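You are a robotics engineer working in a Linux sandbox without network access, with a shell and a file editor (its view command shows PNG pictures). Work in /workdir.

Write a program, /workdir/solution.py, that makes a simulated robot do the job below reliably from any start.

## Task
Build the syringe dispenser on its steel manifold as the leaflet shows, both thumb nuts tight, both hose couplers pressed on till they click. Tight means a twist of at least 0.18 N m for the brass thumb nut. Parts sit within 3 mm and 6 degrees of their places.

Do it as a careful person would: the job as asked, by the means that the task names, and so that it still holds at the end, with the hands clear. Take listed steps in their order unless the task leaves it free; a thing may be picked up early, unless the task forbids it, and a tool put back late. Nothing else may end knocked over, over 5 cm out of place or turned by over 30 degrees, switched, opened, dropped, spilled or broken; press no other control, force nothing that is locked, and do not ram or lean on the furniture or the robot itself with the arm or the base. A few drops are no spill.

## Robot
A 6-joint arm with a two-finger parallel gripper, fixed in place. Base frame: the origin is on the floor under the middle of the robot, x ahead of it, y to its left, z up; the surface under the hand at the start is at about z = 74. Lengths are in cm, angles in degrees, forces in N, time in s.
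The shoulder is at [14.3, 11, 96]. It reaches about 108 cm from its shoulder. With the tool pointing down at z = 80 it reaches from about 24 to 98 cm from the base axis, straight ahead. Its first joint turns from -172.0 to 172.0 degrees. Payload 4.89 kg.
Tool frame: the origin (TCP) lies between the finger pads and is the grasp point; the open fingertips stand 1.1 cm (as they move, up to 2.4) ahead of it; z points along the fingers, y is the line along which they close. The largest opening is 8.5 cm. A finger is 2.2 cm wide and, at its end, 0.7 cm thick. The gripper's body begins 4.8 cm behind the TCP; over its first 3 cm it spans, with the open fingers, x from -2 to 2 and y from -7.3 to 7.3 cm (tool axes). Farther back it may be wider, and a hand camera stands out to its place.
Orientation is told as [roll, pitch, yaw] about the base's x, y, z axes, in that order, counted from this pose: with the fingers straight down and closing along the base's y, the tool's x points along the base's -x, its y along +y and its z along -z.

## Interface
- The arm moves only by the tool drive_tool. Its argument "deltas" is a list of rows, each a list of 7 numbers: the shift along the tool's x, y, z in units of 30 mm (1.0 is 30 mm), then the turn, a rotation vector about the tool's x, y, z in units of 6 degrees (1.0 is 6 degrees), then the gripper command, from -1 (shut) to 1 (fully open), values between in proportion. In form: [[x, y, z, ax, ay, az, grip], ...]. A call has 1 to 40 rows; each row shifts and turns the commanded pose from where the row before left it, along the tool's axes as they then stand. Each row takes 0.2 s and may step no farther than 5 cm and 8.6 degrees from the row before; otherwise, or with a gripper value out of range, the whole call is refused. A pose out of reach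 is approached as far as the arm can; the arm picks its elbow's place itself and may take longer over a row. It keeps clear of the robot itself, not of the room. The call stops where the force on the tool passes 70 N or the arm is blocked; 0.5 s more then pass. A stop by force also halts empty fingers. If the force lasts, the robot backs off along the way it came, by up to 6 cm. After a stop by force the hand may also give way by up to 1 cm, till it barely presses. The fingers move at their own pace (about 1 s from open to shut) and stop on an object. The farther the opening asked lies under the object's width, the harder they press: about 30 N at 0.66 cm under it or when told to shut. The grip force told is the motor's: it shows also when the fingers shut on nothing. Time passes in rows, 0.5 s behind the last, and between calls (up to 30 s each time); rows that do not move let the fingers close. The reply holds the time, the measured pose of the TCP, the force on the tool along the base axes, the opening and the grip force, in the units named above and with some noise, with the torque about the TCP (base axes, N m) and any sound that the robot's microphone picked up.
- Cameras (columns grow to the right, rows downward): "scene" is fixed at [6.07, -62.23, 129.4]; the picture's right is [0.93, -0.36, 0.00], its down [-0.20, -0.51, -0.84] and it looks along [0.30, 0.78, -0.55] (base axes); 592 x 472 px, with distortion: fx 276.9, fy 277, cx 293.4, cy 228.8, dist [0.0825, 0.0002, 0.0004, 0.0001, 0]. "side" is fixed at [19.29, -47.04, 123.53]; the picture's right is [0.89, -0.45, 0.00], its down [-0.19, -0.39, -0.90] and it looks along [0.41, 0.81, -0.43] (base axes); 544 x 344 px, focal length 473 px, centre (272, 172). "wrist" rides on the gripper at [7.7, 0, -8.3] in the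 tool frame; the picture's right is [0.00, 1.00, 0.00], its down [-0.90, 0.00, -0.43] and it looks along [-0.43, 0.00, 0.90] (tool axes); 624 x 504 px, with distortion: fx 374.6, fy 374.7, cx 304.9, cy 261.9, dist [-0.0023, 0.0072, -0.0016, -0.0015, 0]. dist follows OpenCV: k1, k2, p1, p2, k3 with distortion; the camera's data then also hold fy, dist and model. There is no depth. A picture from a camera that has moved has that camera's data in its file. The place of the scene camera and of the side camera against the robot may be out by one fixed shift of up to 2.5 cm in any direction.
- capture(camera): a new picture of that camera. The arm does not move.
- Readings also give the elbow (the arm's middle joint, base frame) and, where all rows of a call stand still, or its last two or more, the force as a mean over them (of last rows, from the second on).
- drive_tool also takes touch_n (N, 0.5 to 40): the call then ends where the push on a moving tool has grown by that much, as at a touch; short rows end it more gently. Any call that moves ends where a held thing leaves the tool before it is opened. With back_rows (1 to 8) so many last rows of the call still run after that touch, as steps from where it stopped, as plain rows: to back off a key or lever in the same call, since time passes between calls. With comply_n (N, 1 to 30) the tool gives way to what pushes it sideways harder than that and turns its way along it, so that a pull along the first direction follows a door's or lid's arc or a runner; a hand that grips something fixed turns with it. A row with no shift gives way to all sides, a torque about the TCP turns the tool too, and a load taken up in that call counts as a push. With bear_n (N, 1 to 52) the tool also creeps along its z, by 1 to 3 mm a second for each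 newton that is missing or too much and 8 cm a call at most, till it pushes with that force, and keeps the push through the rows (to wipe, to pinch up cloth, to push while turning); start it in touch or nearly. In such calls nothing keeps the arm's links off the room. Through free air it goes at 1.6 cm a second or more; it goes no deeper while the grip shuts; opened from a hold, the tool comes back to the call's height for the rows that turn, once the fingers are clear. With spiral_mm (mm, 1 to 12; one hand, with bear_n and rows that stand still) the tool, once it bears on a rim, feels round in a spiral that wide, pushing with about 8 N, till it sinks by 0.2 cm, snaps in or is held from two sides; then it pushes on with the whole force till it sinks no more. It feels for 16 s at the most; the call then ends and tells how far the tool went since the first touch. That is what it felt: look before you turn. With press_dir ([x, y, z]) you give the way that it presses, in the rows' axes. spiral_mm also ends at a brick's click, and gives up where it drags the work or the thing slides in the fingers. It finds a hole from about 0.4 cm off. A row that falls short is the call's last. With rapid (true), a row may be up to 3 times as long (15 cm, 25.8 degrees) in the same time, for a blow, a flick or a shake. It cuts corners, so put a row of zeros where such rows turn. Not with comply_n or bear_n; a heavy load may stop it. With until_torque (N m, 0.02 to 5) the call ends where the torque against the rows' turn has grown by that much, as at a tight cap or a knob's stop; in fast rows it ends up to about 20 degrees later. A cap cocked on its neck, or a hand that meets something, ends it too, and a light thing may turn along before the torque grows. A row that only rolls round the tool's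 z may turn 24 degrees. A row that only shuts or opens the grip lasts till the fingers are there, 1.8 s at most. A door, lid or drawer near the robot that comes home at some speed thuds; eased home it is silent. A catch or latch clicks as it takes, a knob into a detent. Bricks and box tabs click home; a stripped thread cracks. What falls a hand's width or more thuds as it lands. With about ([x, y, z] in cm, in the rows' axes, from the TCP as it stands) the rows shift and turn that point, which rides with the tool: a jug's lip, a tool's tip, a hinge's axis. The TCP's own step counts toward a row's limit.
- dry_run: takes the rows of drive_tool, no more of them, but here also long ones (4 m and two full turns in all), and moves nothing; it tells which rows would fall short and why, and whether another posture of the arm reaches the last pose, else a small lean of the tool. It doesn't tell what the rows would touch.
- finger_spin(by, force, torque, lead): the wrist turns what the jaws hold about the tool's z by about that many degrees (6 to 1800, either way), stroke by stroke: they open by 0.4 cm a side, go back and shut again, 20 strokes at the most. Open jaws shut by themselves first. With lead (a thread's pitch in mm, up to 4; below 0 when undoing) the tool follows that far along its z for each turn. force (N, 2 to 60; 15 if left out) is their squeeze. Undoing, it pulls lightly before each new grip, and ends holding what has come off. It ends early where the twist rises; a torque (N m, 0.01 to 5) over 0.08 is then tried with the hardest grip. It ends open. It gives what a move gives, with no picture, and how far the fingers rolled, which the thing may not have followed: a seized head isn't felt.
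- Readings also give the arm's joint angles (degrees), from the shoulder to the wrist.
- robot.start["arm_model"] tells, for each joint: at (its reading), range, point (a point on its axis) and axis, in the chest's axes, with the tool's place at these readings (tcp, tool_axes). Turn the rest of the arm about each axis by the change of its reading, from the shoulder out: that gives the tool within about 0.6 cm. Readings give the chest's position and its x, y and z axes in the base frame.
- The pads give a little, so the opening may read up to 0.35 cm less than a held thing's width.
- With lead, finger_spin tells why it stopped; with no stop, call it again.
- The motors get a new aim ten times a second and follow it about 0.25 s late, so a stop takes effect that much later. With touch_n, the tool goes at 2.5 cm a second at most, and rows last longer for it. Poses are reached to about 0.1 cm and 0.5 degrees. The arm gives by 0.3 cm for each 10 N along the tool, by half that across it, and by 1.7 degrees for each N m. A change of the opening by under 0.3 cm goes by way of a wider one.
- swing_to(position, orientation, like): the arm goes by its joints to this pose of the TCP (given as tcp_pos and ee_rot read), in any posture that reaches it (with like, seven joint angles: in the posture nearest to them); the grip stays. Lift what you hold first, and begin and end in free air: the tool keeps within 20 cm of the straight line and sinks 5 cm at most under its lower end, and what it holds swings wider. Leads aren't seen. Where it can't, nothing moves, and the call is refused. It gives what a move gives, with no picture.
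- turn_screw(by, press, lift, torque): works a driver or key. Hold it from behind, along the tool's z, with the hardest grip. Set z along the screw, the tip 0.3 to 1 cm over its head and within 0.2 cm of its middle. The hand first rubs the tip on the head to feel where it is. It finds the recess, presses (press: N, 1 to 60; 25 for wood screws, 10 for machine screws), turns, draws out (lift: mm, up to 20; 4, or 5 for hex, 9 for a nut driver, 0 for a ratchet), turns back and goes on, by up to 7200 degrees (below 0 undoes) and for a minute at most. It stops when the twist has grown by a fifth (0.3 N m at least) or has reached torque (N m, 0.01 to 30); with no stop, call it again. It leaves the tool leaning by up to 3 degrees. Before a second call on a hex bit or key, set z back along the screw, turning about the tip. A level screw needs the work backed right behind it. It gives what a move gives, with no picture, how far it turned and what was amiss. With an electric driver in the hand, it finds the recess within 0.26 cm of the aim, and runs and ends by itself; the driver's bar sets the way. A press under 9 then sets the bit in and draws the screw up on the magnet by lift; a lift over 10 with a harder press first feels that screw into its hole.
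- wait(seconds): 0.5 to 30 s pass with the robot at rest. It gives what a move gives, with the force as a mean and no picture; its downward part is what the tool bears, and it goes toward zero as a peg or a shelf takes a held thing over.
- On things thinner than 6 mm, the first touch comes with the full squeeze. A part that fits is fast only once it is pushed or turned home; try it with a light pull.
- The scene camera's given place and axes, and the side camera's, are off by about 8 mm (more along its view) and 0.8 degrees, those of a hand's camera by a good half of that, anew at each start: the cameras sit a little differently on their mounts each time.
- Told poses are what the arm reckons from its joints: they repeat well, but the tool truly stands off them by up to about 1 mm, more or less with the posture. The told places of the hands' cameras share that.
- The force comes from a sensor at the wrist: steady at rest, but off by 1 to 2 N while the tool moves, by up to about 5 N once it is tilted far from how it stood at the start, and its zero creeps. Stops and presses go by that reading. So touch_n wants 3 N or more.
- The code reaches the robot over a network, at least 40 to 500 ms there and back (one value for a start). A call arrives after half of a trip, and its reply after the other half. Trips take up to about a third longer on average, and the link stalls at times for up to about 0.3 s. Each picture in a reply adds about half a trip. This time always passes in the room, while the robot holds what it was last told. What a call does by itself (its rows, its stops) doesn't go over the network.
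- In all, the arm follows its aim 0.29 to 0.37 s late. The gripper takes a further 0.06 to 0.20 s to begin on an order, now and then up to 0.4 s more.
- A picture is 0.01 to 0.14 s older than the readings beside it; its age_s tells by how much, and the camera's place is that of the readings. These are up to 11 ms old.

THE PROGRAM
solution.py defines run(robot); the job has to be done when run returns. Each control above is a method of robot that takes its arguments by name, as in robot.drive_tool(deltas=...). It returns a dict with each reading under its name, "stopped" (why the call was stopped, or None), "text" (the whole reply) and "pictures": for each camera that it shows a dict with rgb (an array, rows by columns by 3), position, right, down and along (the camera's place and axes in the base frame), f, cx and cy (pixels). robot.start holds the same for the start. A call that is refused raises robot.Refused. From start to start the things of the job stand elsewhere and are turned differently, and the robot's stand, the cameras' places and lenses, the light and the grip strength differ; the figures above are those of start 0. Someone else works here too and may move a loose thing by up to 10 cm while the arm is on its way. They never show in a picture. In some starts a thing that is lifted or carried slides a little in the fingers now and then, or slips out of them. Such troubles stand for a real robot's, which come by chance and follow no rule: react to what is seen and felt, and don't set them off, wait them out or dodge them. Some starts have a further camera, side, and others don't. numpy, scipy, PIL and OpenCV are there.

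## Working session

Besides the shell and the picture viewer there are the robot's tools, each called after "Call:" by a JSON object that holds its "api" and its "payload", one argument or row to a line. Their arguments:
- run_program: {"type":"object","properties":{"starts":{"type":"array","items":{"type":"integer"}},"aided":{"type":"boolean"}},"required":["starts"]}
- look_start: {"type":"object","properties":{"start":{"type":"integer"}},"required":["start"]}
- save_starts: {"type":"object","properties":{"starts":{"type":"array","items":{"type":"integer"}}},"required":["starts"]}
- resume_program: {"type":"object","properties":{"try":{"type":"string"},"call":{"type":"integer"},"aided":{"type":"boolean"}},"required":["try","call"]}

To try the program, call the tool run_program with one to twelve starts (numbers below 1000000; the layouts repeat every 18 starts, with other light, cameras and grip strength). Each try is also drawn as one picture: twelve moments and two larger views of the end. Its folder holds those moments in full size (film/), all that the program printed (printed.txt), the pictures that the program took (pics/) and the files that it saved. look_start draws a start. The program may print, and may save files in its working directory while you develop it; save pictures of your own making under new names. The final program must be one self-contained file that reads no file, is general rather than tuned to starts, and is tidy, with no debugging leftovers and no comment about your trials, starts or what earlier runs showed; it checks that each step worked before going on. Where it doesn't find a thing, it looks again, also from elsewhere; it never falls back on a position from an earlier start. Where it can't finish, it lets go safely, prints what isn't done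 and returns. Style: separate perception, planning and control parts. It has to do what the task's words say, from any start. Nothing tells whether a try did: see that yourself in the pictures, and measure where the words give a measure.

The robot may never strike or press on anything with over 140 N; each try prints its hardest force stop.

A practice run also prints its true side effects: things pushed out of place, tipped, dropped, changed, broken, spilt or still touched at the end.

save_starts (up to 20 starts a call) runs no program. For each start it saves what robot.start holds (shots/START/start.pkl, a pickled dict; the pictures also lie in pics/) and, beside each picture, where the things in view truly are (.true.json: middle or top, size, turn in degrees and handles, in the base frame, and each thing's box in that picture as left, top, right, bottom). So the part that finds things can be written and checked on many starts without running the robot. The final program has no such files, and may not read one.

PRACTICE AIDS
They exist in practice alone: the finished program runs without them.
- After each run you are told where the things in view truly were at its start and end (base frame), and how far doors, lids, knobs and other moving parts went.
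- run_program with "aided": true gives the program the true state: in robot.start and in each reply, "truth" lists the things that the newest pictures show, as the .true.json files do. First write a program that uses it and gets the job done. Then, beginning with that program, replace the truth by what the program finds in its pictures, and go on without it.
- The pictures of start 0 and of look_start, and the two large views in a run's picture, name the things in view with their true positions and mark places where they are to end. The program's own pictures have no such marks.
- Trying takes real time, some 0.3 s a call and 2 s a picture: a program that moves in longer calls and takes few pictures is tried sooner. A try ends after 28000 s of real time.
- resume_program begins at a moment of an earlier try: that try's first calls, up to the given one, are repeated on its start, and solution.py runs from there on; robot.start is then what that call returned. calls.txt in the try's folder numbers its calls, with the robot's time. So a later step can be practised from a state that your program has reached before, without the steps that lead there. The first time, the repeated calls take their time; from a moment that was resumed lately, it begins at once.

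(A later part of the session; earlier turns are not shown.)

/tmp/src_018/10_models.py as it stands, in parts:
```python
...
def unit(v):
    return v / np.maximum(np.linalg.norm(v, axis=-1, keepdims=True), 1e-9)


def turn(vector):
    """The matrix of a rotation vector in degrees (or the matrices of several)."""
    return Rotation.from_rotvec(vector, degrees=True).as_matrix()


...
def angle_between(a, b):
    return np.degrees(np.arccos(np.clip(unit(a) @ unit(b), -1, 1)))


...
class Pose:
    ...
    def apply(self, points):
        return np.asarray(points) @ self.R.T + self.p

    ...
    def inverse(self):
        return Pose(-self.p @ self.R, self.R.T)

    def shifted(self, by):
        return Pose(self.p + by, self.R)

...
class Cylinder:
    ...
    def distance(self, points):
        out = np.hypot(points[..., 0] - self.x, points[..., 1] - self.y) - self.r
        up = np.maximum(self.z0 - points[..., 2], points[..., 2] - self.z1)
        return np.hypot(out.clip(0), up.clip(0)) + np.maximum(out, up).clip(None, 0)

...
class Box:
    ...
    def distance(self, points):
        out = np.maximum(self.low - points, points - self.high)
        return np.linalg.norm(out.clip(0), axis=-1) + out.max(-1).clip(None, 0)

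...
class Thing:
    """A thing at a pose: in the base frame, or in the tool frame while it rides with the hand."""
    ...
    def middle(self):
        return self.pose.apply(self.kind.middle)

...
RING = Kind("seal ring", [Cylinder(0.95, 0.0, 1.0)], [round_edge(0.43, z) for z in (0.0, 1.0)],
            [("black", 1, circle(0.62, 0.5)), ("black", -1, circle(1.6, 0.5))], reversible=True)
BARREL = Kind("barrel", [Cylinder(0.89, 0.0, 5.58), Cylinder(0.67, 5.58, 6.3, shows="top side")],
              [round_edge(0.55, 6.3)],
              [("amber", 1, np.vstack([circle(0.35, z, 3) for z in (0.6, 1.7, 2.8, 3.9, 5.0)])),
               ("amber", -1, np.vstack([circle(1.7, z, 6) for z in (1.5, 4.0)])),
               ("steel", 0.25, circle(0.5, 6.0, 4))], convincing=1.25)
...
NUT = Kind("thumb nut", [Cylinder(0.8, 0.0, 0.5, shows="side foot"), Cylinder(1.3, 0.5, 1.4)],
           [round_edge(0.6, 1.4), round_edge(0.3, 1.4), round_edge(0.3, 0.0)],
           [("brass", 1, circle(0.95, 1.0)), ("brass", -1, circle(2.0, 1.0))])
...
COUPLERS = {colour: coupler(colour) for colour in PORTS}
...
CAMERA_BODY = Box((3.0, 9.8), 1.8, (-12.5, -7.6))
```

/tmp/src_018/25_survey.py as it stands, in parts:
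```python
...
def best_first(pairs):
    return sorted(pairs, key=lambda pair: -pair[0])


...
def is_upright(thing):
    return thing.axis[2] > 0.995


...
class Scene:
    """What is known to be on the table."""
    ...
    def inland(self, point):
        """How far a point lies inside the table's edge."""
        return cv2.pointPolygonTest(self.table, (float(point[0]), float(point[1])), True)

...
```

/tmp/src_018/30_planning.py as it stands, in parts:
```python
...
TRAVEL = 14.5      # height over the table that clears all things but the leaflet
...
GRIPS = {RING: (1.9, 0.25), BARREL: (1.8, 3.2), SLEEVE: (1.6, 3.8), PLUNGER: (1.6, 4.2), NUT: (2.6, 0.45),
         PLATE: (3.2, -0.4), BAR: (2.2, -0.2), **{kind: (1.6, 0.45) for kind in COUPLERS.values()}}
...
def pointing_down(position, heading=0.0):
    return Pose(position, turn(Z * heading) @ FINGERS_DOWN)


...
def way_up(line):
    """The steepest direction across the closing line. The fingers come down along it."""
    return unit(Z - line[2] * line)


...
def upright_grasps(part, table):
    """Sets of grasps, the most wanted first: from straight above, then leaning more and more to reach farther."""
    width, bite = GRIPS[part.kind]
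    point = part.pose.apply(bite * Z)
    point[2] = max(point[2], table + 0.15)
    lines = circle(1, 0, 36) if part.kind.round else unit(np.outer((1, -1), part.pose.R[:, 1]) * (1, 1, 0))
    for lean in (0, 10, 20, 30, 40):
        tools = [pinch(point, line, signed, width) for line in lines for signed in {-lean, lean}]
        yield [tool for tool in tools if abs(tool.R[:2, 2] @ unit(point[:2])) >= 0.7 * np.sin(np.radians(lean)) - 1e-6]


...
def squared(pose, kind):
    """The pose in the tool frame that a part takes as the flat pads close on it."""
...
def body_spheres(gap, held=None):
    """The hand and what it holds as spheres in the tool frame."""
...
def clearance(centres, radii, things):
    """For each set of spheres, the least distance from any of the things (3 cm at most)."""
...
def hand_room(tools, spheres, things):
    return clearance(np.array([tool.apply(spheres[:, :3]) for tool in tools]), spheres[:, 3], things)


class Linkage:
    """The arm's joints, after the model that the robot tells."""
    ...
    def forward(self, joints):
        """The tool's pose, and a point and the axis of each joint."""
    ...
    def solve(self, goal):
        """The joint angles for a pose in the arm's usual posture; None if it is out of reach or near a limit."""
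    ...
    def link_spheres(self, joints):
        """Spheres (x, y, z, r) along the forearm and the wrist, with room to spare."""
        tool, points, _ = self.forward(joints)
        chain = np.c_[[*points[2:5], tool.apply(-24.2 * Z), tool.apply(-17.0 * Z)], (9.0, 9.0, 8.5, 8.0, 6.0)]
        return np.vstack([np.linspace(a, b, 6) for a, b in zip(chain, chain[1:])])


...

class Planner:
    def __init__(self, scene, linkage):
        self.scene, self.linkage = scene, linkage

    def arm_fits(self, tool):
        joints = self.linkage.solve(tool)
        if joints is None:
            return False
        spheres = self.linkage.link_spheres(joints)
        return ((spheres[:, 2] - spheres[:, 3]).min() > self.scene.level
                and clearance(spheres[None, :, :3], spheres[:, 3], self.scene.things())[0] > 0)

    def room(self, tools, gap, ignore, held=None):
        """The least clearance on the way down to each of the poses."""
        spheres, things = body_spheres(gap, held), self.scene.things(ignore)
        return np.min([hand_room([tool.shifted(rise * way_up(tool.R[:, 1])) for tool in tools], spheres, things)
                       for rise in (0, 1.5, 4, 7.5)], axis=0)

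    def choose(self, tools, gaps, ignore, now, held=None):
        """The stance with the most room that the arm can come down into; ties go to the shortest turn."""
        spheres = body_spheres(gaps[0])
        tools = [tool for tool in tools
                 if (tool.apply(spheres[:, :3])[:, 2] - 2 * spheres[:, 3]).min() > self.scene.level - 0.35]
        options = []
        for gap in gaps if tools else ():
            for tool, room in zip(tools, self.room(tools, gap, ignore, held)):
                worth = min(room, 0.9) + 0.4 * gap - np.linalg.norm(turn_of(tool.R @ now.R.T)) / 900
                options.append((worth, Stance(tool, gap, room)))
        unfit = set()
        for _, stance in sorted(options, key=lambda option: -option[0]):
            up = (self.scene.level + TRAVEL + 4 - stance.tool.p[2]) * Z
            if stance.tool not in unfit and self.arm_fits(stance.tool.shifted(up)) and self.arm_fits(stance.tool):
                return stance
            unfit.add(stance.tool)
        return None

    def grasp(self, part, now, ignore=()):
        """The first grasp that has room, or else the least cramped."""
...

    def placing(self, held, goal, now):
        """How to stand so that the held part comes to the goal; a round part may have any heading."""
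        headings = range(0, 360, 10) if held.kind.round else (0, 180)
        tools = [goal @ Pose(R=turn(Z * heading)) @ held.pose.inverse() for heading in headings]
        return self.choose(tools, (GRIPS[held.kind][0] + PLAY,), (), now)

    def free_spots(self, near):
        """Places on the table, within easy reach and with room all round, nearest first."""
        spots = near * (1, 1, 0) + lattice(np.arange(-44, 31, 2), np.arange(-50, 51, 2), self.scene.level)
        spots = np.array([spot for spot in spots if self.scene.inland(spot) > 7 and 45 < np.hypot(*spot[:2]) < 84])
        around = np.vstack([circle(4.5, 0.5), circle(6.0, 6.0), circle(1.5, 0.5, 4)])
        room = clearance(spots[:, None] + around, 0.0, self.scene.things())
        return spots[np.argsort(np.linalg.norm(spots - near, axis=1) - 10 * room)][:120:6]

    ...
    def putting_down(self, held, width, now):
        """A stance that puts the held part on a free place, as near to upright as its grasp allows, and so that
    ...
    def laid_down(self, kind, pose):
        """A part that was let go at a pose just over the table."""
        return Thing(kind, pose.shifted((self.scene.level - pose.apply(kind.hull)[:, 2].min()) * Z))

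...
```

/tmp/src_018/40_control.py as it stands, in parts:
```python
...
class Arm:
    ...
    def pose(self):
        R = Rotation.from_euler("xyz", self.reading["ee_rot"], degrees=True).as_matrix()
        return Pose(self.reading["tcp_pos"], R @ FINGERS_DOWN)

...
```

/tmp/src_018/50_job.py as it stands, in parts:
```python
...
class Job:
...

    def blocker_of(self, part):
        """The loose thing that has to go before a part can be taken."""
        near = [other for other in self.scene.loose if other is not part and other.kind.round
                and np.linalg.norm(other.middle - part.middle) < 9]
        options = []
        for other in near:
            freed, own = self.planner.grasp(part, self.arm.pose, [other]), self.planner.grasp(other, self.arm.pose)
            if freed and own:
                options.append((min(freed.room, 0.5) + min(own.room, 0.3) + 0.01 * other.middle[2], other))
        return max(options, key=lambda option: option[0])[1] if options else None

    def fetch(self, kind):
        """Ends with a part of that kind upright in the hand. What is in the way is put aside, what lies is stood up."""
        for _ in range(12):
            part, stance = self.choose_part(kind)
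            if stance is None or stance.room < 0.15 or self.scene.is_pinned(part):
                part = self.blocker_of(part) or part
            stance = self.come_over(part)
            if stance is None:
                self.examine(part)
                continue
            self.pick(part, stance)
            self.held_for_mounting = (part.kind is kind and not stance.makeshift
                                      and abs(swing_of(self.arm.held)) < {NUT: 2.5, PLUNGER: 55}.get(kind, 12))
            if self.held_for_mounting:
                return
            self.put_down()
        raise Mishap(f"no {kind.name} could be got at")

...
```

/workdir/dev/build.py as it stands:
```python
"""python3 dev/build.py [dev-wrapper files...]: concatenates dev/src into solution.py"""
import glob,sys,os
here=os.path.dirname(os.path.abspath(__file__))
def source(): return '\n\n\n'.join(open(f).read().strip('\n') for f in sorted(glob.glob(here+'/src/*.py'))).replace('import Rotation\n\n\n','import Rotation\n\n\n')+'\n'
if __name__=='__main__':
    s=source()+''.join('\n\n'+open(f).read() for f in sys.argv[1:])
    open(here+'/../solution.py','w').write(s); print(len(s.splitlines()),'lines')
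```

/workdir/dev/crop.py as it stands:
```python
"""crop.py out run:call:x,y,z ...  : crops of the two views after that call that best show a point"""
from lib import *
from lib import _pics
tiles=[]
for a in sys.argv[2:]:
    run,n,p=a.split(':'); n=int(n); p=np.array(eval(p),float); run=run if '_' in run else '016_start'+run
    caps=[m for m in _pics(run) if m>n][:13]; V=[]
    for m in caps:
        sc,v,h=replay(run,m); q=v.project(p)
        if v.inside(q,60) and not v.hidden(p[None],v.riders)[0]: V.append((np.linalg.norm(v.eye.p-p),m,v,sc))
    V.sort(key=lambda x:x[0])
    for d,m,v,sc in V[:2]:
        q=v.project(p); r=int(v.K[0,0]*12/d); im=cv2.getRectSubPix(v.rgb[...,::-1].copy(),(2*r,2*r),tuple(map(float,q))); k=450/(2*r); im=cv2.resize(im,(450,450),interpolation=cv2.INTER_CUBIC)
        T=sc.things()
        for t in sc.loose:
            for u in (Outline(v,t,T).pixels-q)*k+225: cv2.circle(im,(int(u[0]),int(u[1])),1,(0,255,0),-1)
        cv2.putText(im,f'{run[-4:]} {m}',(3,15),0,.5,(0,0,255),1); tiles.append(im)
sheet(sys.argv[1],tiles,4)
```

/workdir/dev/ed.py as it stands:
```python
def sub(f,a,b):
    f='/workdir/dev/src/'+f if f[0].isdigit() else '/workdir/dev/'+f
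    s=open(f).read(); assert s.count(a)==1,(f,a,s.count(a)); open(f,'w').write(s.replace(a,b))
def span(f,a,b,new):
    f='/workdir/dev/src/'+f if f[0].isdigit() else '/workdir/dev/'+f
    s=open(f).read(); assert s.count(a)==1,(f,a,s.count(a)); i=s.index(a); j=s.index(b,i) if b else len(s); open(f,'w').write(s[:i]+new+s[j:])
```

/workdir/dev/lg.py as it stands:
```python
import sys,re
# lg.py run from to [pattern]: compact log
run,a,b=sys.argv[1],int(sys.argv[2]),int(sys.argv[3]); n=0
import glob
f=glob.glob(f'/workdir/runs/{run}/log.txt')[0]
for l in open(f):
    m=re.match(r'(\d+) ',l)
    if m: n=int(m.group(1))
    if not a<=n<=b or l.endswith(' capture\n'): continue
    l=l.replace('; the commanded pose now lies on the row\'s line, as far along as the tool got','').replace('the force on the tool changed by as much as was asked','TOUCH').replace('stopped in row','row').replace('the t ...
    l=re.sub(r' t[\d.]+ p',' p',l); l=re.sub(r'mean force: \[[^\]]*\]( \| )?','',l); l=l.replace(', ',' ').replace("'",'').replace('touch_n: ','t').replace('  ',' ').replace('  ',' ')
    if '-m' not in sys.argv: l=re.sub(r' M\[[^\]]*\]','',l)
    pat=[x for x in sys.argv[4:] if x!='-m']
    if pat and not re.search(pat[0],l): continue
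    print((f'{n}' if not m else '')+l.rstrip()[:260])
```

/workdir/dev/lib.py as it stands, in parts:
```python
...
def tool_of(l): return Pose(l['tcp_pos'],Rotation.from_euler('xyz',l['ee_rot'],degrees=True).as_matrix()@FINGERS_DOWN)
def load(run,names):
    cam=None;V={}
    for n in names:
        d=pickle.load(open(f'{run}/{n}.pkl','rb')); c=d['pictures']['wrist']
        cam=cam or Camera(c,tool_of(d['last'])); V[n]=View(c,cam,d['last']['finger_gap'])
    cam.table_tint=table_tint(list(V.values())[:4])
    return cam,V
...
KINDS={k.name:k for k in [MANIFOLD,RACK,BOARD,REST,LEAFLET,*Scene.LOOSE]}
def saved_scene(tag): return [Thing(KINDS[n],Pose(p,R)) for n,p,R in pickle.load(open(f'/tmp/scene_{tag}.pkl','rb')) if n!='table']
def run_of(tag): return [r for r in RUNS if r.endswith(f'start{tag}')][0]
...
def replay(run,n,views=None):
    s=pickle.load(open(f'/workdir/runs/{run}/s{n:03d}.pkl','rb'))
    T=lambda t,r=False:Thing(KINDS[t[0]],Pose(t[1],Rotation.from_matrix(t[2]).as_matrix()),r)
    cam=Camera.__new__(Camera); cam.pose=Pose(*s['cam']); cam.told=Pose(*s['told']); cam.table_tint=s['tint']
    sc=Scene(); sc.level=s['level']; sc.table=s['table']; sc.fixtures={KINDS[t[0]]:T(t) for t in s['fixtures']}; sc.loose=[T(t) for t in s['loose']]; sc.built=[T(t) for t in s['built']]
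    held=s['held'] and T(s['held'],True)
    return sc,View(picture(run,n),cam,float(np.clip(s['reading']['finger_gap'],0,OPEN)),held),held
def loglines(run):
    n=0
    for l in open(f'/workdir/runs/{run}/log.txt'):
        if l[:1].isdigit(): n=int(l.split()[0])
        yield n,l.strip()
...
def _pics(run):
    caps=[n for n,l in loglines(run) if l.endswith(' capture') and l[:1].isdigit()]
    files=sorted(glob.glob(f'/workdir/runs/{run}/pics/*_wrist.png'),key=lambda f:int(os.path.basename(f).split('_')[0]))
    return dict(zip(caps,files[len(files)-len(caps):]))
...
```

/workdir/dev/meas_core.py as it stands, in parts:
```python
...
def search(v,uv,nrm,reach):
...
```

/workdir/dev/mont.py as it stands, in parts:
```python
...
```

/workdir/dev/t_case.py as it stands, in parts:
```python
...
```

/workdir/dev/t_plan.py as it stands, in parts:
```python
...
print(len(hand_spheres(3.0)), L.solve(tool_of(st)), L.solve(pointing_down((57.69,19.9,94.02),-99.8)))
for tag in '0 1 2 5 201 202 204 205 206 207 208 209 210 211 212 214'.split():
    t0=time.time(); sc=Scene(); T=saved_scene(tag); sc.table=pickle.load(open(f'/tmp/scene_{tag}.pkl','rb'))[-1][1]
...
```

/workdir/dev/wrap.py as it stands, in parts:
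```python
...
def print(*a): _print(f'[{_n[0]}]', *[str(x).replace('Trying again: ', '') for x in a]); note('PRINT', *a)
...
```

```bash
cd /workdir; ls runs/018_start2033/film runs/016_start1018/film; python3 dev/mont.py /tmp/a.png 2 1.4 shots/2033/pics/000_scene.png runs/018_start2033/film/$(ls runs/018_start2033/film | sed -n 5p)
```

```text
runs/016_start1018/film:
00_0s.png
01_56s.png
02_117s.png
03_206s.png
04_325s.png
05_526s.png
06_815s.png
07_1006s.png
08_1244s.png
09_1588s.png
10_1976s.png
11_2343s.png

runs/018_start2033/film:
00_0s.png
01_42s.png
02_92s.png
03_116s.png
04_168s.png
05_231s.png
06_346s.png
07_495s.png
08_721s.png
09_859s.png
10_1013s.png
11_1185s.png
```

View /tmp/a.png

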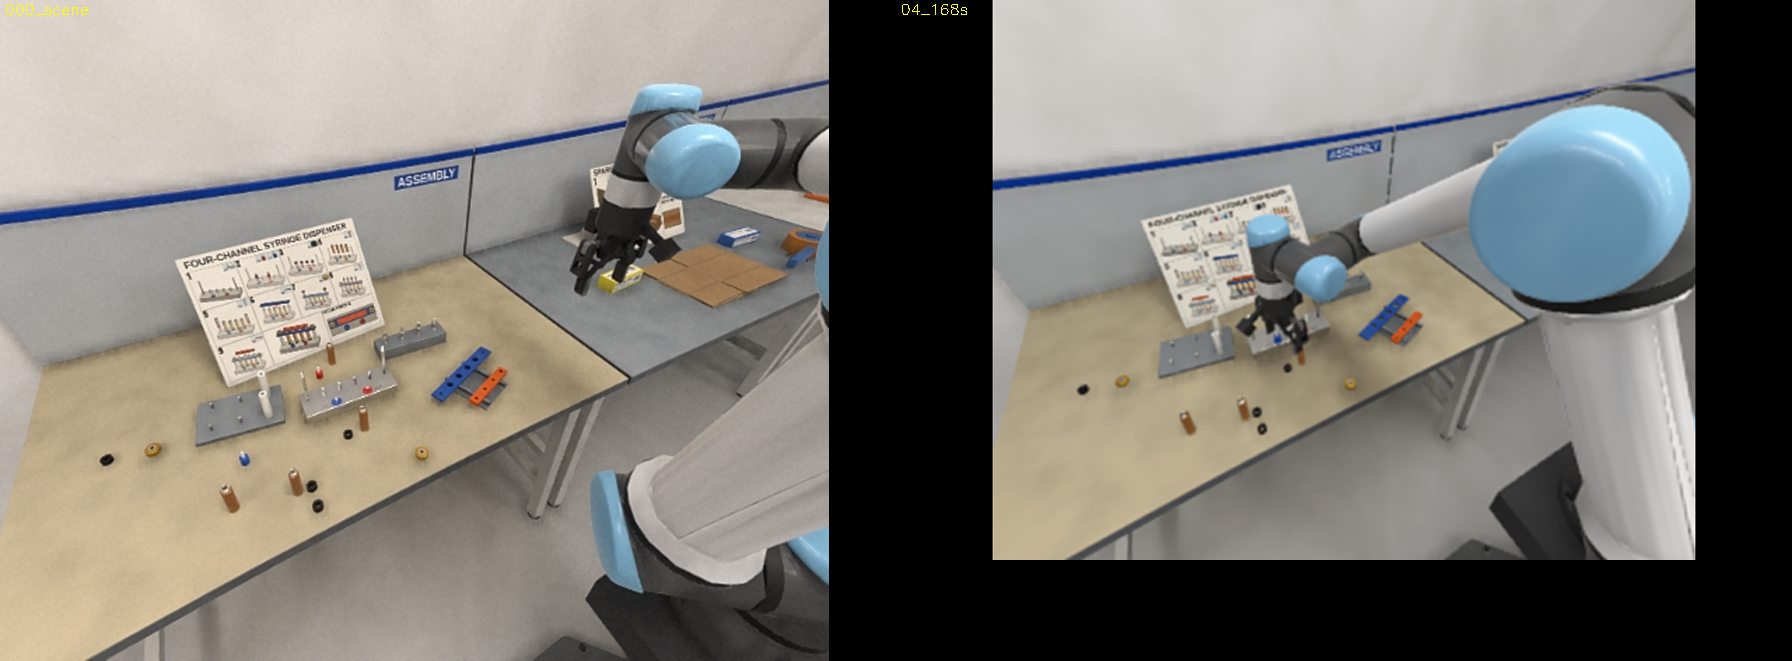

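```bash
cd /workdir/dev; grep -n "leant" ../runs/016_start1018/log.txt | cut -c1-400; cat > t_arm.py <<'E'
from lib import *
from lib import _pics
import re
L=Linkage(pickle.load(open('/workdir/shots/0/start.pkl','rb')))
def spheres(j,cap=3.0):
    tool,P,_=L.forward(j); chain=[P[2],P[3],P[4],tool.apply(-24.2*Z),tool.apply(-17*Z)]
    return np.vstack([np.linspace(a-cap*unit(b-a),b,12 if i==0 else 6) for i,(a,b) in enumerate(zip(chain,chain[1:]))])
res=[]
for run in sorted(os.path.basename(r) for r in glob.glob('/workdir/runs/01[5678]_*')):
    sc=None; caps=_pics(run)
    for n,l in loglines(run):
        m=re.search(r' p(\[[^\]]*\]) e(\[[^\]]*\])',l)
        if not(m and l[0].isdigit()): continue
        p,e=eval(m.group(1)),eval(m.group(2))
        if max(abs(e[0]),abs(e[1]))<18 or p[2]>84: continue
        prev=max(c for c in caps if c<n); s=pickle.load(open(f'/workdir/runs/{run}/s{prev:03d}.pkl','rb'))
        T=[Thing(KINDS[t[0]],Pose(t[1],t[2])) for t in s['fixtures']+s['loose']+s['built']]
        tool=tool_of(dict(tcp_pos=p,ee_rot=e)); j=L.solve(tool)
        if j is None: continue
        S=spheres(j); d=np.array([t.distance(S) for t in T]); i,k=np.unravel_index(d.argmin(),d.shape)
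        res.append((round(d.min(),1),run,n,T[i].kind.name,k,'leant' in l,round(S[:,2].min()-74,1)))
res.sort(); seen=set()
for r in res:
    key=(r[1],r[2]//20)
    if key not in seen and len(seen)<14 or r[5]: print(r)
    seen.add(key)
print(min(r[-1] for r in res))
E
python3 t_arm.py
```

```text
967:641 2r [ 0.61 -0.01  0.59] g4.0 {'touch_n': 5} t1438.7 p[86.31, 37.72, 77.38] e[-0.4, -40.3, 50.3] F[1.1, -5.2, -0.7] M[0.63, -0.02, 0.36] g4.0/0.1 the forearm leant on something, up to 22 N
968:642 1r [0. 0. 0.] g0.0  t1440.1 p[86.33, 37.82, 77.48] e[-0.3, -40.6, 50.2] F[1.2, -5.1, -0.7] M[0.63, -0.02, 0.36] g2.56/26.2 mean force: [1.21, -5.05, -0.67] | the forearm leant on something, up to 32 N | hardest press of base, trunk or arm so far: 32 N
973:644 3r [-1.17 -0.01 -1.37] g0.0  t1442.0 p[86.23, 37.73, 78.59] e[0.2, -40.2, 49.9] F[0.9, -5.1, -1.8] M[0.67, -0.06, 0.33] g2.56/26.4 the forearm leant on something, up to 32 N | hardest press of base, trunk or arm so far: 32 N
(np.float64(6.4), '017_start1035', 122, 'spacer sleeve', np.int64(29), False, np.float64(12.0))
(np.float64(6.6), '017_start1031', 329, 'spacer sleeve', np.int64(29), False, np.float64(14.0))
(np.float64(6.7), '016_start1016', 427, 'manifold', np.int64(29), False, np.float64(13.9))
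(np.float64(6.7), '016_start1025', 252, 'manifold', np.int64(10), False, np.float64(14.7))
(np.float64(6.8), '017_start1026', 315, 'spacer sleeve', np.int64(29), False, np.float64(12.1))
(np.float64(6.9), '016_start1012', 376, 'leaflet', np.int64(24), False, np.float64(14.0))
(np.float64(6.9), '016_start1018', 641, 'manifold', np.int64(13), True, np.float64(14.8))
(np.float64(6.9), '016_start1018', 642, 'manifold', np.int64(13), True, np.float64(14.7))
(np.float64(7.1), '016_start1015', 825, 'manifold', np.int64(29), False, np.float64(15.5))
(np.float64(7.1), '017_start1028', 363, 'spacer sleeve', np.int64(29), False, np.float64(14.1))
(np.float64(7.2), '016_start1011', 155, 'plunger', np.int64(29), False, np.float64(10.8))
(np.float64(7.4), '018_start2030', 246, 'leaflet', np.int64(29), False, np.float64(14.0))
(np.float64(7.5), '016_start1010', 93, 'manifold', np.int64(27), False, np.float64(12.0))
(np.float64(7.7), '015_start0', 279, 'spacer sleeve', np.int64(29), False, np.float64(14.0))
(np.float64(7.7), '016_start1015', 125, 'drive bar', np.int64(12), False, np.float64(5.9))
(np.float64(7.9), '016_start1018', 644, 'manifold', np.int64(13), True, np.float64(16.0))
5.9
```

```bash
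cd /workdir/dev; cat > t_tmp.py <<'E'
from lib import *
L=Linkage(pickle.load(open('/workdir/shots/0/start.pkl','rb')))
s=pickle.load(open('/workdir/runs/016_start1018/s643.pkl','rb')); r=s['reading']; print(r['joint angles'],r['elbow'],r['chest position'])
tool=tool_of(r); print(L.solve(tool)); j=np.array(r['joint angles'])[L.moving]; t,P,A=L.forward(j); print(t.p,tool.p); print(P); print(A)
T=[Thing(KINDS[t[0]],Pose(t[1],t[2])) for t in s['fixtures']+s['loose']+s['built']]
F=np.c_[unit(P[3]-P[2]),A[3],np.cross(unit(P[3]-P[2]),A[3])]
for t in T:
    H=t.pose.apply(t.kind.hull); q=(H-P[3])@F; d=np.linalg.norm(q*[1,1,1],axis=1); k=d.argmin()
    fore=np.linspace(P[2],P[3],40)
    if t.distance(fore).min()<14 or d.min()<14: print(t.kind.name,t.pose.p,'nearest in (along forearm, along axis, across)',q[k],'to forearm',t.distance(fore).min().round(1))
print(P[4]-P[3], (P[4]-P[3])@F)
E
python3 t_tmp.py; python3 lg.py 016_start1018 625 650 | cut -c1-200; ls ../runs/016_start1018/film
```

```text
[9.8, 60.0, 0.0, 73.4, 166.7, 65.3, -32.8] [42.11, 7.01, 117.19] [-0.08, -0.01, 96.0]
[  9.85  59.83  73.67 166.82  65.33 -32.74]
[86.46 37.78 77.42] [86.33 37.82 77.48]
[[  5.99   0.01  95.99]
 [  3.64  13.61  95.99]
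 [ 42.14   6.96 117.24]
 [ 70.21  11.82  90.31]
 [ 68.04  24.33  90.31]
 [ 80.48  30.72  88.2 ]]
[[ 0.    0.    1.  ]
 [-0.17  0.99  0.  ]
 [-0.17  0.99  0.  ]
 [ 0.17 -0.99 -0.  ]
 [-0.82 -0.14 -0.55]
 [ 0.42  0.5  -0.76]]
manifold [72.   22.35 73.92] nearest in (along forearm, along axis, across) [ 6.64 -1.06  0.86] to forearm 6.8
red coupler [70.42 18.44 76.52] nearest in (along forearm, along axis, across) [ 8.24 -6.21  6.78] to forearm 12.3
barrel [72.7  24.29 77.52] nearest in (along forearm, along axis, across) [  7.54 -11.28   1.81] to forearm 13.7
barrel [73.29 20.73 77.52] nearest in (along forearm, along axis, across) [ 7.52 -7.68  1.83] to forearm 10.9
spacer sleeve [74.46 13.63 76.52] nearest in (along forearm, along axis, across) [ 7.63 -1.06  2.69] to forearm 8.1
clamp plate [72.99 22.51 83.12] nearest in (along forearm, along axis, across) [6.62 0.43 2.81] to forearm 7.2
[-2.17 12.51 -0.  ] [  0.  -12.7   0. ]
625 1r [0.02 0. 0.4 ] g0.0 {t5} p[71.39 31.44 88.28] e[-0.2 0.5 -0.7] F[-0.3 -0.1 -0.7] g2.5/26.8
626 6r [-0.01 0. 0.88] g0.0 {t4.0} p[71.42 31.45 87.36] e[-0.2 0.5 -0.7] F[-0.2 0.3 -0.8] g2.5/26.4
627 12r [-0.01 0. 1.11] g0.0 {t4.0} p[71.39 31.44 87.18] e[-0.2 0.5 -0.6] F[0.1 0.7 0.0] g2.5/26.9 row 4: TOUCH
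628 1r [0. 0. 0.] g3.3 p[71.38 31.44 87.18] e[0.3 0.2 -0.6] F[0.4 0.2 0.1] g3.33/0.0
629 1r [-0. -0. 0.12] g3.3 {t4} p[71.39 31.41 87.09] e[0.3 0.2 -0.6] F[0.0 -0.3 0.6] g3.33/0.0
630 finger_spin {by: 1800 force: 20 torque: 0.25 lead: 0.8} p[71.51 31.45 86.94] e[-0.3 0.0 -139.8] F[0.1 0.2 0.1] g3.81/0.1 fingers rolled: 1040.0 | strokes: 7
631 finger_spin {by: 1800 force: 20 torque: 0.25 lead: 0.8} p[71.45 31.43 86.73] e[0.4 -0.3 -139.8] F[0.1 -0.3 0.4] g3.81/0.1 fingers rolled: 900.0 | strokes: 6
632 finger_spin {by: 1800 force: 20 torque: 0.25 lead: 0.8} p[71.48 31.44 86.69] e[-0.3 0.1 8.1] F[0.1 -0.5 -0.2] g3.81/0.0 fingers rolled: 253.0 | strokes: 4 | stopped: the twist at the wrist rose to
633 1r [0. 0. 0.] g3.3 p[71.48 31.44 86.69] e[-0.3 0.1 8.1] F[0.1 -0.4 -0.3] g3.33/0.1
634 3r [ 0.01 -0.02 -4.07] g3.3 p[71.48 31.42 90.81] e[-0.3 0.1 8.1] F[0.1 0.1 -0.3] g3.33/0.0
635 1r [0. 0. 0.] g5.5 p[71.48 31.42 90.8] e[-0.3 0.1 8.1] F[0.2 0.3 -0.2] g5.5/0.1
636 # confirm thumb nut 0.83 1.91 [-0.05 -0.01 0.03]
636 # PICK thumb nut [86.68 38.18 73.92] [0. 0. 1.]
637 14r [-11.46 -1.36 8.71] g8.5 p[86.22 37.66 85.22] e[0.0 -40.0 50.1] F[1.0 -4.6 -0.3] g8.51/0.0
638 # part at [86.71 38.27 74.62] strangers False
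639 1r [-0.05 0.02 0.01] g4.0 p[86.21 37.65 85.2] e[0.0 -40.0 50.0] F[0.8 -4.8 -0.6] g4.0/0.0
639 # GRASP lean 40 gap 4.0 room 0.16
640 16r [4.87 0.02 5.89] g4.0 {t5} p[86.29 37.78 77.6] e[0.0 -40.0 50.0] F[1.0 -4.3 -0.1] g4.0/0.0
641 2r [ 0.61 -0.01 0.59] g4.0 {t5} p[86.31 37.72 77.38] e[-0.4 -40.3 50.3] F[1.1 -5.2 -0.7] g4.0/0.1 the forearm leant on something up to 22 N
642 1r [0. 0. 0.] g0.0 p[86.33 37.82 77.48] e[-0.3 -40.6 50.2] F[1.2 -5.1 -0.7] g2.56/26.2 the forearm leant on something up to 32 N | hardest press of base trunk or arm so far: 32 N
643 # in hand was [1.87 0. 3.09] -40.6
643 # slid 0.73 [-0.62 -0.01 0.53] swung 0.4 -4.4
643 # in hand now [ 1.25 -0.01 3.62] -40.6 merit 0.73
644 3r [-1.17 -0.01 -1.37] g0.0 p[86.23 37.73 78.59] e[0.2 -40.2 49.9] F[0.9 -5.1 -1.8] g2.56/26.4 the forearm leant on something up to 32 N | hardest press of base trunk or arm so far: 32 N
644 # PUT DOWN
645 14r [ 6.63 15.83 -9.38] g0.0 p[67.08 40.88 81.49] e[-0.5 -40.6 40.3] F[2.1 -5.1 -0.6] g0.0/2.2 hardest press of base trunk or arm so far: 32 N
645 # PRINT Trying again: the thumb nut is not in the fingers.
646 7r [-6.1 -0.06 -7.12] g0.0 p[67.06 40.87 81.48] e[-0.5 -40.5 40.3] F[1.3 -5.4 -0.3] g0.0/21.7 hardest press of base trunk or arm so far: 32 N | row 1: the held thing left the tool; the commanded p
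647 23r [ -6.04 0.84 -17.24] g8.5 p[67.09 40.88 100.98] e[0.3 0.0 -68.7] F[-0.1 0.1 0.0] g8.48/0.1 hardest press of base trunk or arm so far: 32 N
649 26r [ 0.02 -0.06 -0.02] g8.5 p[67.08 40.87 100.99] e[0.3 0.0 131.4] F[-0.1 0.1 -0.4] g8.48/0.1 hardest press of base trunk or arm so far: 32 N
00_0s.png
01_56s.png
02_117s.png
03_206s.png
04_325s.png
05_526s.png
06_815s.png
07_1006s.png
08_1244s.png
09_1588s.png
10_1976s.png
11_2343s.png
```

```bash
cd /workdir/dev; python3 - <<'E'
from ed import *
sub('30_planning.py','for lean in (0, 10, 20, 30, 40):','for lean in (0, 10, 20, 30, 40, 50):')
sub('30_planning.py','(9.0, 9.0, 8.5, 8.0, 6.0)','(8.3, 8.3, 7.8, 7.3, 5.7)')
span('30_planning.py','class Planner:','    def choose(','''class Planner:
    def __init__(self, scene, linkage):
        self.scene, self.linkage = scene, linkage
        self.reserved = np.zeros((0, 4))      # spheres that the arm is going to need, where nothing is to be put down

    def arm_fits(self, tool, ignore=()):
        joints = self.linkage.solve(tool)
        if joints is None:
            return False
        spheres = self.linkage.link_spheres(joints)
        return ((spheres[:, 2] - spheres[:, 3]).min() > self.scene.level
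                and clearance(spheres[None, :, :3], spheres[:, 3], self.scene.things(ignore))[0] > 0)

    def wall_room(self, tool):
        """How far the camera stays from the table's far edges, where walls may stand."""
        camera = tool.apply((CAMERA_BODY.high[0], 0, -10))
        return self.scene.inland(camera) - 2 if np.hypot(*camera[:2]) > 80 else np.inf

    def room(self, tools, gap, ignore, held=None):
        """The least clearance on the way down to each of the poses."""
        spheres, things = body_spheres(gap, held), self.scene.things(ignore)
        return np.min([hand_room([tool.shifted(rise * way_up(tool.R[:, 1])) for tool in tools], spheres, things)
                       for rise in (0, 1.5, 4, 7.5)] + [list(map(self.wall_room, tools))], axis=0)

''')
sub('30_planning.py','''            up = (self.scene.level + TRAVEL + 4 - stance.tool.p[2]) * Z
            if stance.tool not in unfit and self.arm_fits(stance.tool.shifted(up)) and self.arm_fits(stance.tool):''','''            over = stance.tool.shifted((self.scene.level + TRAVEL + 4 - stance.tool.p[2]) * Z)
            if stance.tool not in unfit and self.arm_fits(over, ignore) and self.arm_fits(stance.tool, ignore):''')
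sub('30_planning.py','''    def placing(self, held''','''    def blocker_of(self, part, now):
        """The loose thing that has to go before a part can be taken: one in the way of the hand, or else of the arm."""
        others, options = [other for other in self.scene.loose if other is not part and other.kind.round], []
        for other in others:
            freed = np.linalg.norm(other.middle - part.middle) < 9 and self.grasp(part, now, [other])
            own = freed and self.grasp(other, now)
            if own:
                options.append((min(freed.room, 0.5) + min(own.room, 0.3) + 0.01 * other.middle[2], other))
        if options:
            return best_first(options)[0][1]
        unhindered = self.grasp(part, now, others)
        if unhindered is None or not others:
            return None
        self.reserved = self.linkage.link_spheres(self.linkage.solve(unhindered.tool))
        room, other = best_first((-(other.distance(self.reserved[:, :3]) - self.reserved[:, 3]).min(), other) for other in others)[0]
        return other if room > 0 else None

    def placing(self, held''')
sub('30_planning.py','''        spots = np.array([spot for spot in spots if self.scene.inland(spot) > 7 and 45 < np.hypot(*spot[:2]) < 84])
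''','''        spots = np.array([spot for spot in spots if self.scene.inland(spot) > 7 and 45 < np.hypot(*spot[:2]) < 84
                          and (np.linalg.norm(spot + 7 * Z - self.reserved[:, :3], axis=1) > self.reserved[:, 3] + 3).all()])
''')
span('50_job.py','    def blocker_of(','    def fetch(','')
sub('50_job.py','part = self.blocker_of(part) or part','part = self.planner.blocker_of(part, self.arm.pose) or part')
E
cat > t_far.py <<'E'
# every part of every layout, put at random far/near places: is there a way to get it?
from lib import *
st=pickle.load(open('/workdir/shots/0/start.pkl','rb')); L=Linkage(st); rng=np.random.default_rng(int(sys.argv[1]))
import collections; C=collections.Counter()
for tag in '0 1 2 5 201 202 204 205 206 207 208 209 210 211 212 214'.split():
  for trial in range(int(sys.argv[2])):
    sc=Scene(); T=saved_scene(tag); sc.table=pickle.load(open(f'/tmp/scene_{tag}.pkl','rb'))[-1][1]
    sc.fixtures={t.kind:t for t in T if t.kind not in sc.LOOSE}; sc.loose=[t for t in T if t.kind in sc.LOOSE]
    P=Planner(sc,L); now=pointing_down((60,0,100))
    cand=sorted([t for t in sc.loose if t.kind in (RING,NUT,BARREL,*COUPLERS.values()) and is_upright(t) and t.pose.p[2]<sc.level+.5],key=lambda t:-np.hypot(*t.pose.p[:2]))[:4]
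    part=cand[rng.integers(4)]
    for _ in range(200):
        p=part.pose.p+rng.uniform(5,10)*turn(Z*rng.uniform(0,360))@X
        if np.hypot(*p[:2])<109 and sc.inland(p)>4 and clearance(np.array([[p+Z*.5,p+5*Z]]),0.,sc.things([part]))[0]>2.5: break
    part.pose=Pose(p); s=''; t0=time.time()
    for k in range(6):
        g=P.grasp(part,now)
        if g and g.room>.15: break
        b=P.blocker_of(part,now)
        if b is None: s+=' NO BLOCKER'; break
        gb=P.grasp(b,now)
        if gb is None: s+=' BLOCKER UNREACHABLE'; break
        held=Thing(b.kind,squared(gb.tool.inverse()@b.pose,b.kind),True); sc.loose.remove(b); d=P.putting_down(held,GRIPS[b.kind][0],gb.tool)
        if d is None: s+=' NO PLACE'; break
        sc.loose.append(P.laid_down(b.kind,d.tool@held.pose)); s+=f' move {b.kind.name} {b.middle[:2].round()}->{d.tool.p[:2].round()}'; now=d.tool
    ok=bool(g and g.room>-.1); C[ok,bool(s)]+=1
    if s or not ok or g.makeshift: print(tag,part.kind.name,p[:2].round(),'r',round(np.hypot(*p[:2])),s,'|',g and (round(g.room,2),g.makeshift,round(angle_between(g.tool.R[:,2],-Z))),'%.0fs'%(time.time()-t0),flush=True)
print(C)
E
(timeout 560 python3 t_far.py 1 8 > /tmp/o1.txt 2>&1 &) ; timeout 560 python3 t_far.py 2 8; sleep 10; cat /tmp/o1.txt
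```

```text
205 thumb nut [87. 63.] r 107  move barrel [82. 63.]->[65. 53.] | (np.float64(1.45), False, 40) 10s
Counter({(True, False): 127, (True, True): 1})
207 seal ring [84. 55.] r 101  | (np.float64(0.28), True, 40) 2s
207 seal ring [96. 48.] r 107  | (np.float64(2.36), True, 40) 5s
Counter({(True, False): 128})
```

```bash
cd /workdir/dev; cat > t_tmp.py <<'E'
from lib import *
st=pickle.load(open('/workdir/shots/2033/start.pkl','rb')); L=Linkage(st)
for extra in (0,2.0,3.0):
    sc,v,h=replay('018_start2033',283); P=Planner(sc,L); now=v.tool
    L.link_spheres=lambda j:Linkage.link_spheres(L,j)+[0,0,0,extra]
    part=[t for t in sc.loose if t.kind is RING][0]; s=''; t0=time.time()
    for k in range(6):
        g=P.grasp(part,now)
        if g and g.room>.15: break
        b=P.blocker_of(part,now)
        if b is None: s+=' NO BLOCKER'; break
        gb=P.grasp(b,now)
        held=Thing(b.kind,squared(gb.tool.inverse()@b.pose,b.kind),True); sc.loose.remove(b); d=P.putting_down(held,GRIPS[b.kind][0],gb.tool)
        sc.loose.append(P.laid_down(b.kind,d.tool@held.pose)); s+=f' move {b.kind.name} {b.middle[:2].round()}->{d.tool.p[:2].round()}'; now=d.tool
    print(extra,s,g and (g.room,g.makeshift,angle_between(g.tool.R[:,2],-Z)),time.time()-t0)
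E
python3 t_tmp.py; python3 t_case.py | cut -c1-100; python3 t_plan.py; python3 lg.py 018_start2032 183 212 '#' | cut -c1-200
```

```text
0  (np.float64(3.0), False, np.float64(39.99999999999999)) 1.1172657012939453
2.0  move spacer sleeve [71. 47.]->[51. 35.] (np.float64(3.0), False, np.float64(39.99999999999999)) 11.706671714782715
3.0  move spacer sleeve [71. 47.]->[51. 35.] move barrel [55. 57.]->[51. 53.] (np.float64(3.0), False, np.float64(39.99999999999999)) 21.807538986206055
1010_plunger room 0.21 gap 2.2 makeshift True lean 27 roll -27 held [1.38 0.   0.89] swing 33 -> [79
1011_bar room 2.62 gap 2.4 makeshift True lean 0 roll -0 held [0.   0.   1.94] swing 0 -> [45.18 18.
1012_plate room 0.27 gap 3.9 makeshift True lean 0 roll 0 held [-2.6   0.    2.14] swing 0 -> [58.84
1012_plunger room 0.96 gap 8.0 makeshift True lean 21 roll 5 held [-0.58  0.    1.59] swing 0 -> [57
1014_plunger room 0.38 gap 2.2 makeshift True lean 0 roll -0 held [0.54 0.   2.09] swing 83 -> [ 73.
1015_bar room 0.72 gap 3.6 makeshift True lean 4 roll -4 held [-1.77  0.    1.6 ] swing 16 -> [55.25
1015_plate room 0.26 gap 4.6 makeshift True lean 0 roll 0 held [-0.7   0.    1.84] swing -0 -> [72.5
1016_plate room 1.20 gap 4.6 makeshift True lean 6 roll 6 held [0.7  0.   1.84] swing -7 -> [ 61.82 
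1018_ring room 0.22 gap 3.3 makeshift True lean 0 roll 0 held [-0.7   0.    2.13] swing 0 -> [61.23 
1019_barrel room 0.78 gap 3.2 makeshift True lean 34 roll 34 held [-0.95  0.    1.67] swing -44 -> [
1025_plunger room 0.62 gap 3.0 makeshift True lean 8 roll -8 held [0.06 0.   2.71] swing 39 -> [67.6
1025_sleeve room 1.24 gap 3.0 makeshift True lean 0 roll -0 held [-3.7   0.    1.93] swing 90 -> [55
724 [-37.18 -11.12 107.46  96.44  90.09 -37.17] [  7.05  12.99 106.3  119.28  89.99 106.86]
0  barrel(L):0.90/1.4/47>[51. 59.] barrel:3.00/1.4/20>[54. 63.] ring:3.00/1.4/20>[53. 65.] 5s
1  4s
2  barrel(L):0.45/0.7/47>[62. 48.] barrel:2.44/1.4/20>[62. 50.] 4s
5  barrel(L):2.11/1.4/0>[46. 27.] 4s
201  4s
202  nut:2.21/1.4/10 4s
204  4s
205  sleeve:2.71/1.4/10 barrel:1.77/1.4/10 barrel:1.42/1.4/30>[65. 53.] nut:1.59/1.4/20>[64. 54.] ring:1.26/1.4/10 6s
206  sleeve:2.71/1.4/10 ring:1.05/1.4/30>[69. 38.] 5s
207  barrel:3.00/1.4/20>[63. 43.] barrel(L):0.88/1.4/47>[63. 43.] ring:1.09/1.4/30>[62. 43.] 5s
208  sleeve:2.72/1.4/10 barrel:1.05/1.4/10 barrel:2.03/1.4/30>[71. 43.] 5s
209  4s
210  barrel:3.00/1.4/10 4s
211  barrel:2.72/1.4/10 4s
212  barrel(L):1.62/1.4/0>[53. 22.] barrel(L):1.27/1.4/0>[58. 60.] 4s
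214  barrel:1.44/1.4/10 barrel:3.00/1.4/30>[64. 46.] barrel:1.22/1.4/10 ring:3.00/1.4/10 6s
183 # EXAMINE
189 # refind locate_resting [(1.16 [0.0 0.0 1.0])]
189 # refind locate_leaning [(0.53 [0.0 0.0 1.0])]
189 # PRINT Trying again: the barrel is not where it was.
210 # survey {plate: 1 bar: 1 sleeve: 2 barrel: 4 nut: 2 coupler: 0 ring: 1 plunger: 4} [leaflet manifold peg board rest plunger rack] []
210 # PICK seal ring [53.83 48.48 73.87] [0. 0. 1.]
```

```bash
cd /workdir/dev; python3 lg.py 018_start2032 108 232 'PICK|PRINT|survey|GRASP|part at|refind|PUT|MOUNT' | cut -c1-220; python3 crop.py /tmp/a.png 018_start2032:183:54,45,76 018_start2032:124:54,45,76
```

```text
109 # PICK seal ring [76.44 33.11 73.87] [0. 0. 1.]
111 # part at [76.45 33.07 74.37] strangers False
112 # GRASP lean 0 gap 3.3 room 3.0
116 # PRINT Trying again: the fingers did not close on the seal ring.
137 # survey {plate: 1 bar: 1 sleeve: 2 barrel: 4 nut: 2 coupler: 0 ring: 3 plunger: 4} [leaflet manifold peg board rest plunger rack] []
137 # PICK seal ring [70.32 35.92 73.87] [0. 0. 1.]
140 # GRASP lean 0 gap 3.3 room 1.95
145 # MOUNT seal ring (-1.8 1.0 2.6)
159 # PICK seal ring [69.7 65.62 73.87] [0. 0. 1.]
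161 # part at [69.77 65.55 74.37] strangers False
162 # GRASP lean 10 gap 3.3 room 3.0
167 # MOUNT seal ring (1.8 1.0 2.6)
181 # PICK barrel [81.93 64.05 74.87] [0. 0. 1.]
189 # refind locate_resting [(1.16 [0.0 0.0 1.0])]
189 # refind locate_leaning [(0.53 [0.0 0.0 1.0])]
189 # PRINT Trying again: the barrel is not where it was.
210 # survey {plate: 1 bar: 1 sleeve: 2 barrel: 4 nut: 2 coupler: 0 ring: 1 plunger: 4} [leaflet manifold peg board rest plunger rack] []
210 # PICK seal ring [53.83 48.48 73.87] [0. 0. 1.]
213 # GRASP lean 0 gap 3.3 room 3.0
218 # MOUNT seal ring (5.4 1.0 2.6)
232 # PICK barrel [67.64 20.78 73.87] [0. 0. 1.]
```

View /tmp/a.png

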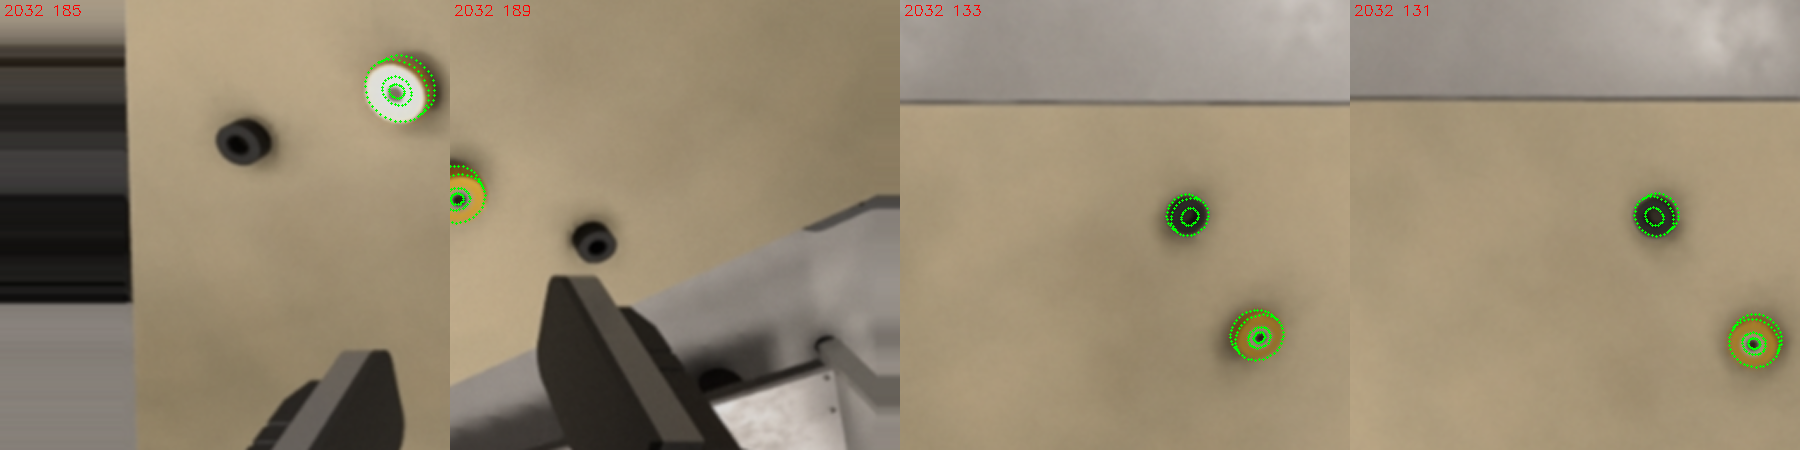

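```bash
cd /workdir/dev; python3 lg.py 018_start2032 181 189 | cut -c1-160; python3 mont.py /tmp/a.png 4 0.4 ../runs/018_start2032/v18[3579].jpg
```

```text
181 # confirm seal ring 0.85 1.73 [-0.01 0.04 0.04]
181 # PICK barrel [81.93 64.05 74.87] [0. 0. 1.]
182 23r [-39.9 37.28 17.8 ] g8.5 p[81.41 64.05 86.14] e[-0.1 -29.9 10.4] F[0.4 1.0 0.3] g8.52/0.0
183 # EXAMINE
184 18r [ 2.47 -12.03 -10.64] g8.5 p[70.08 54.78 93.82] e[0.3 -0.2 -72.3] F[-0.6 0.1 -0.8] g8.52/0.0
186 14r [-0. 0.01 -0.05] g8.5 p[70.13 54.85 93.86] e[0.1 0.1 38.1] F[-0.8 0.5 -0.9] g8.52/0.0
188 14r [ 0.03 0.01 -0.01] g8.5 p[70.12 54.84 93.9] e[0.0 -0.3 148.1] F[-0.3 0.2 -1.0] g8.52/0.0
189 # refind locate_resting [(1.16 [0.0 0.0 1.0])]
189 # refind locate_leaning [(0.53 [0.0 0.0 1.0])]
189 # PRINT Trying again: the barrel is not where it was.
```

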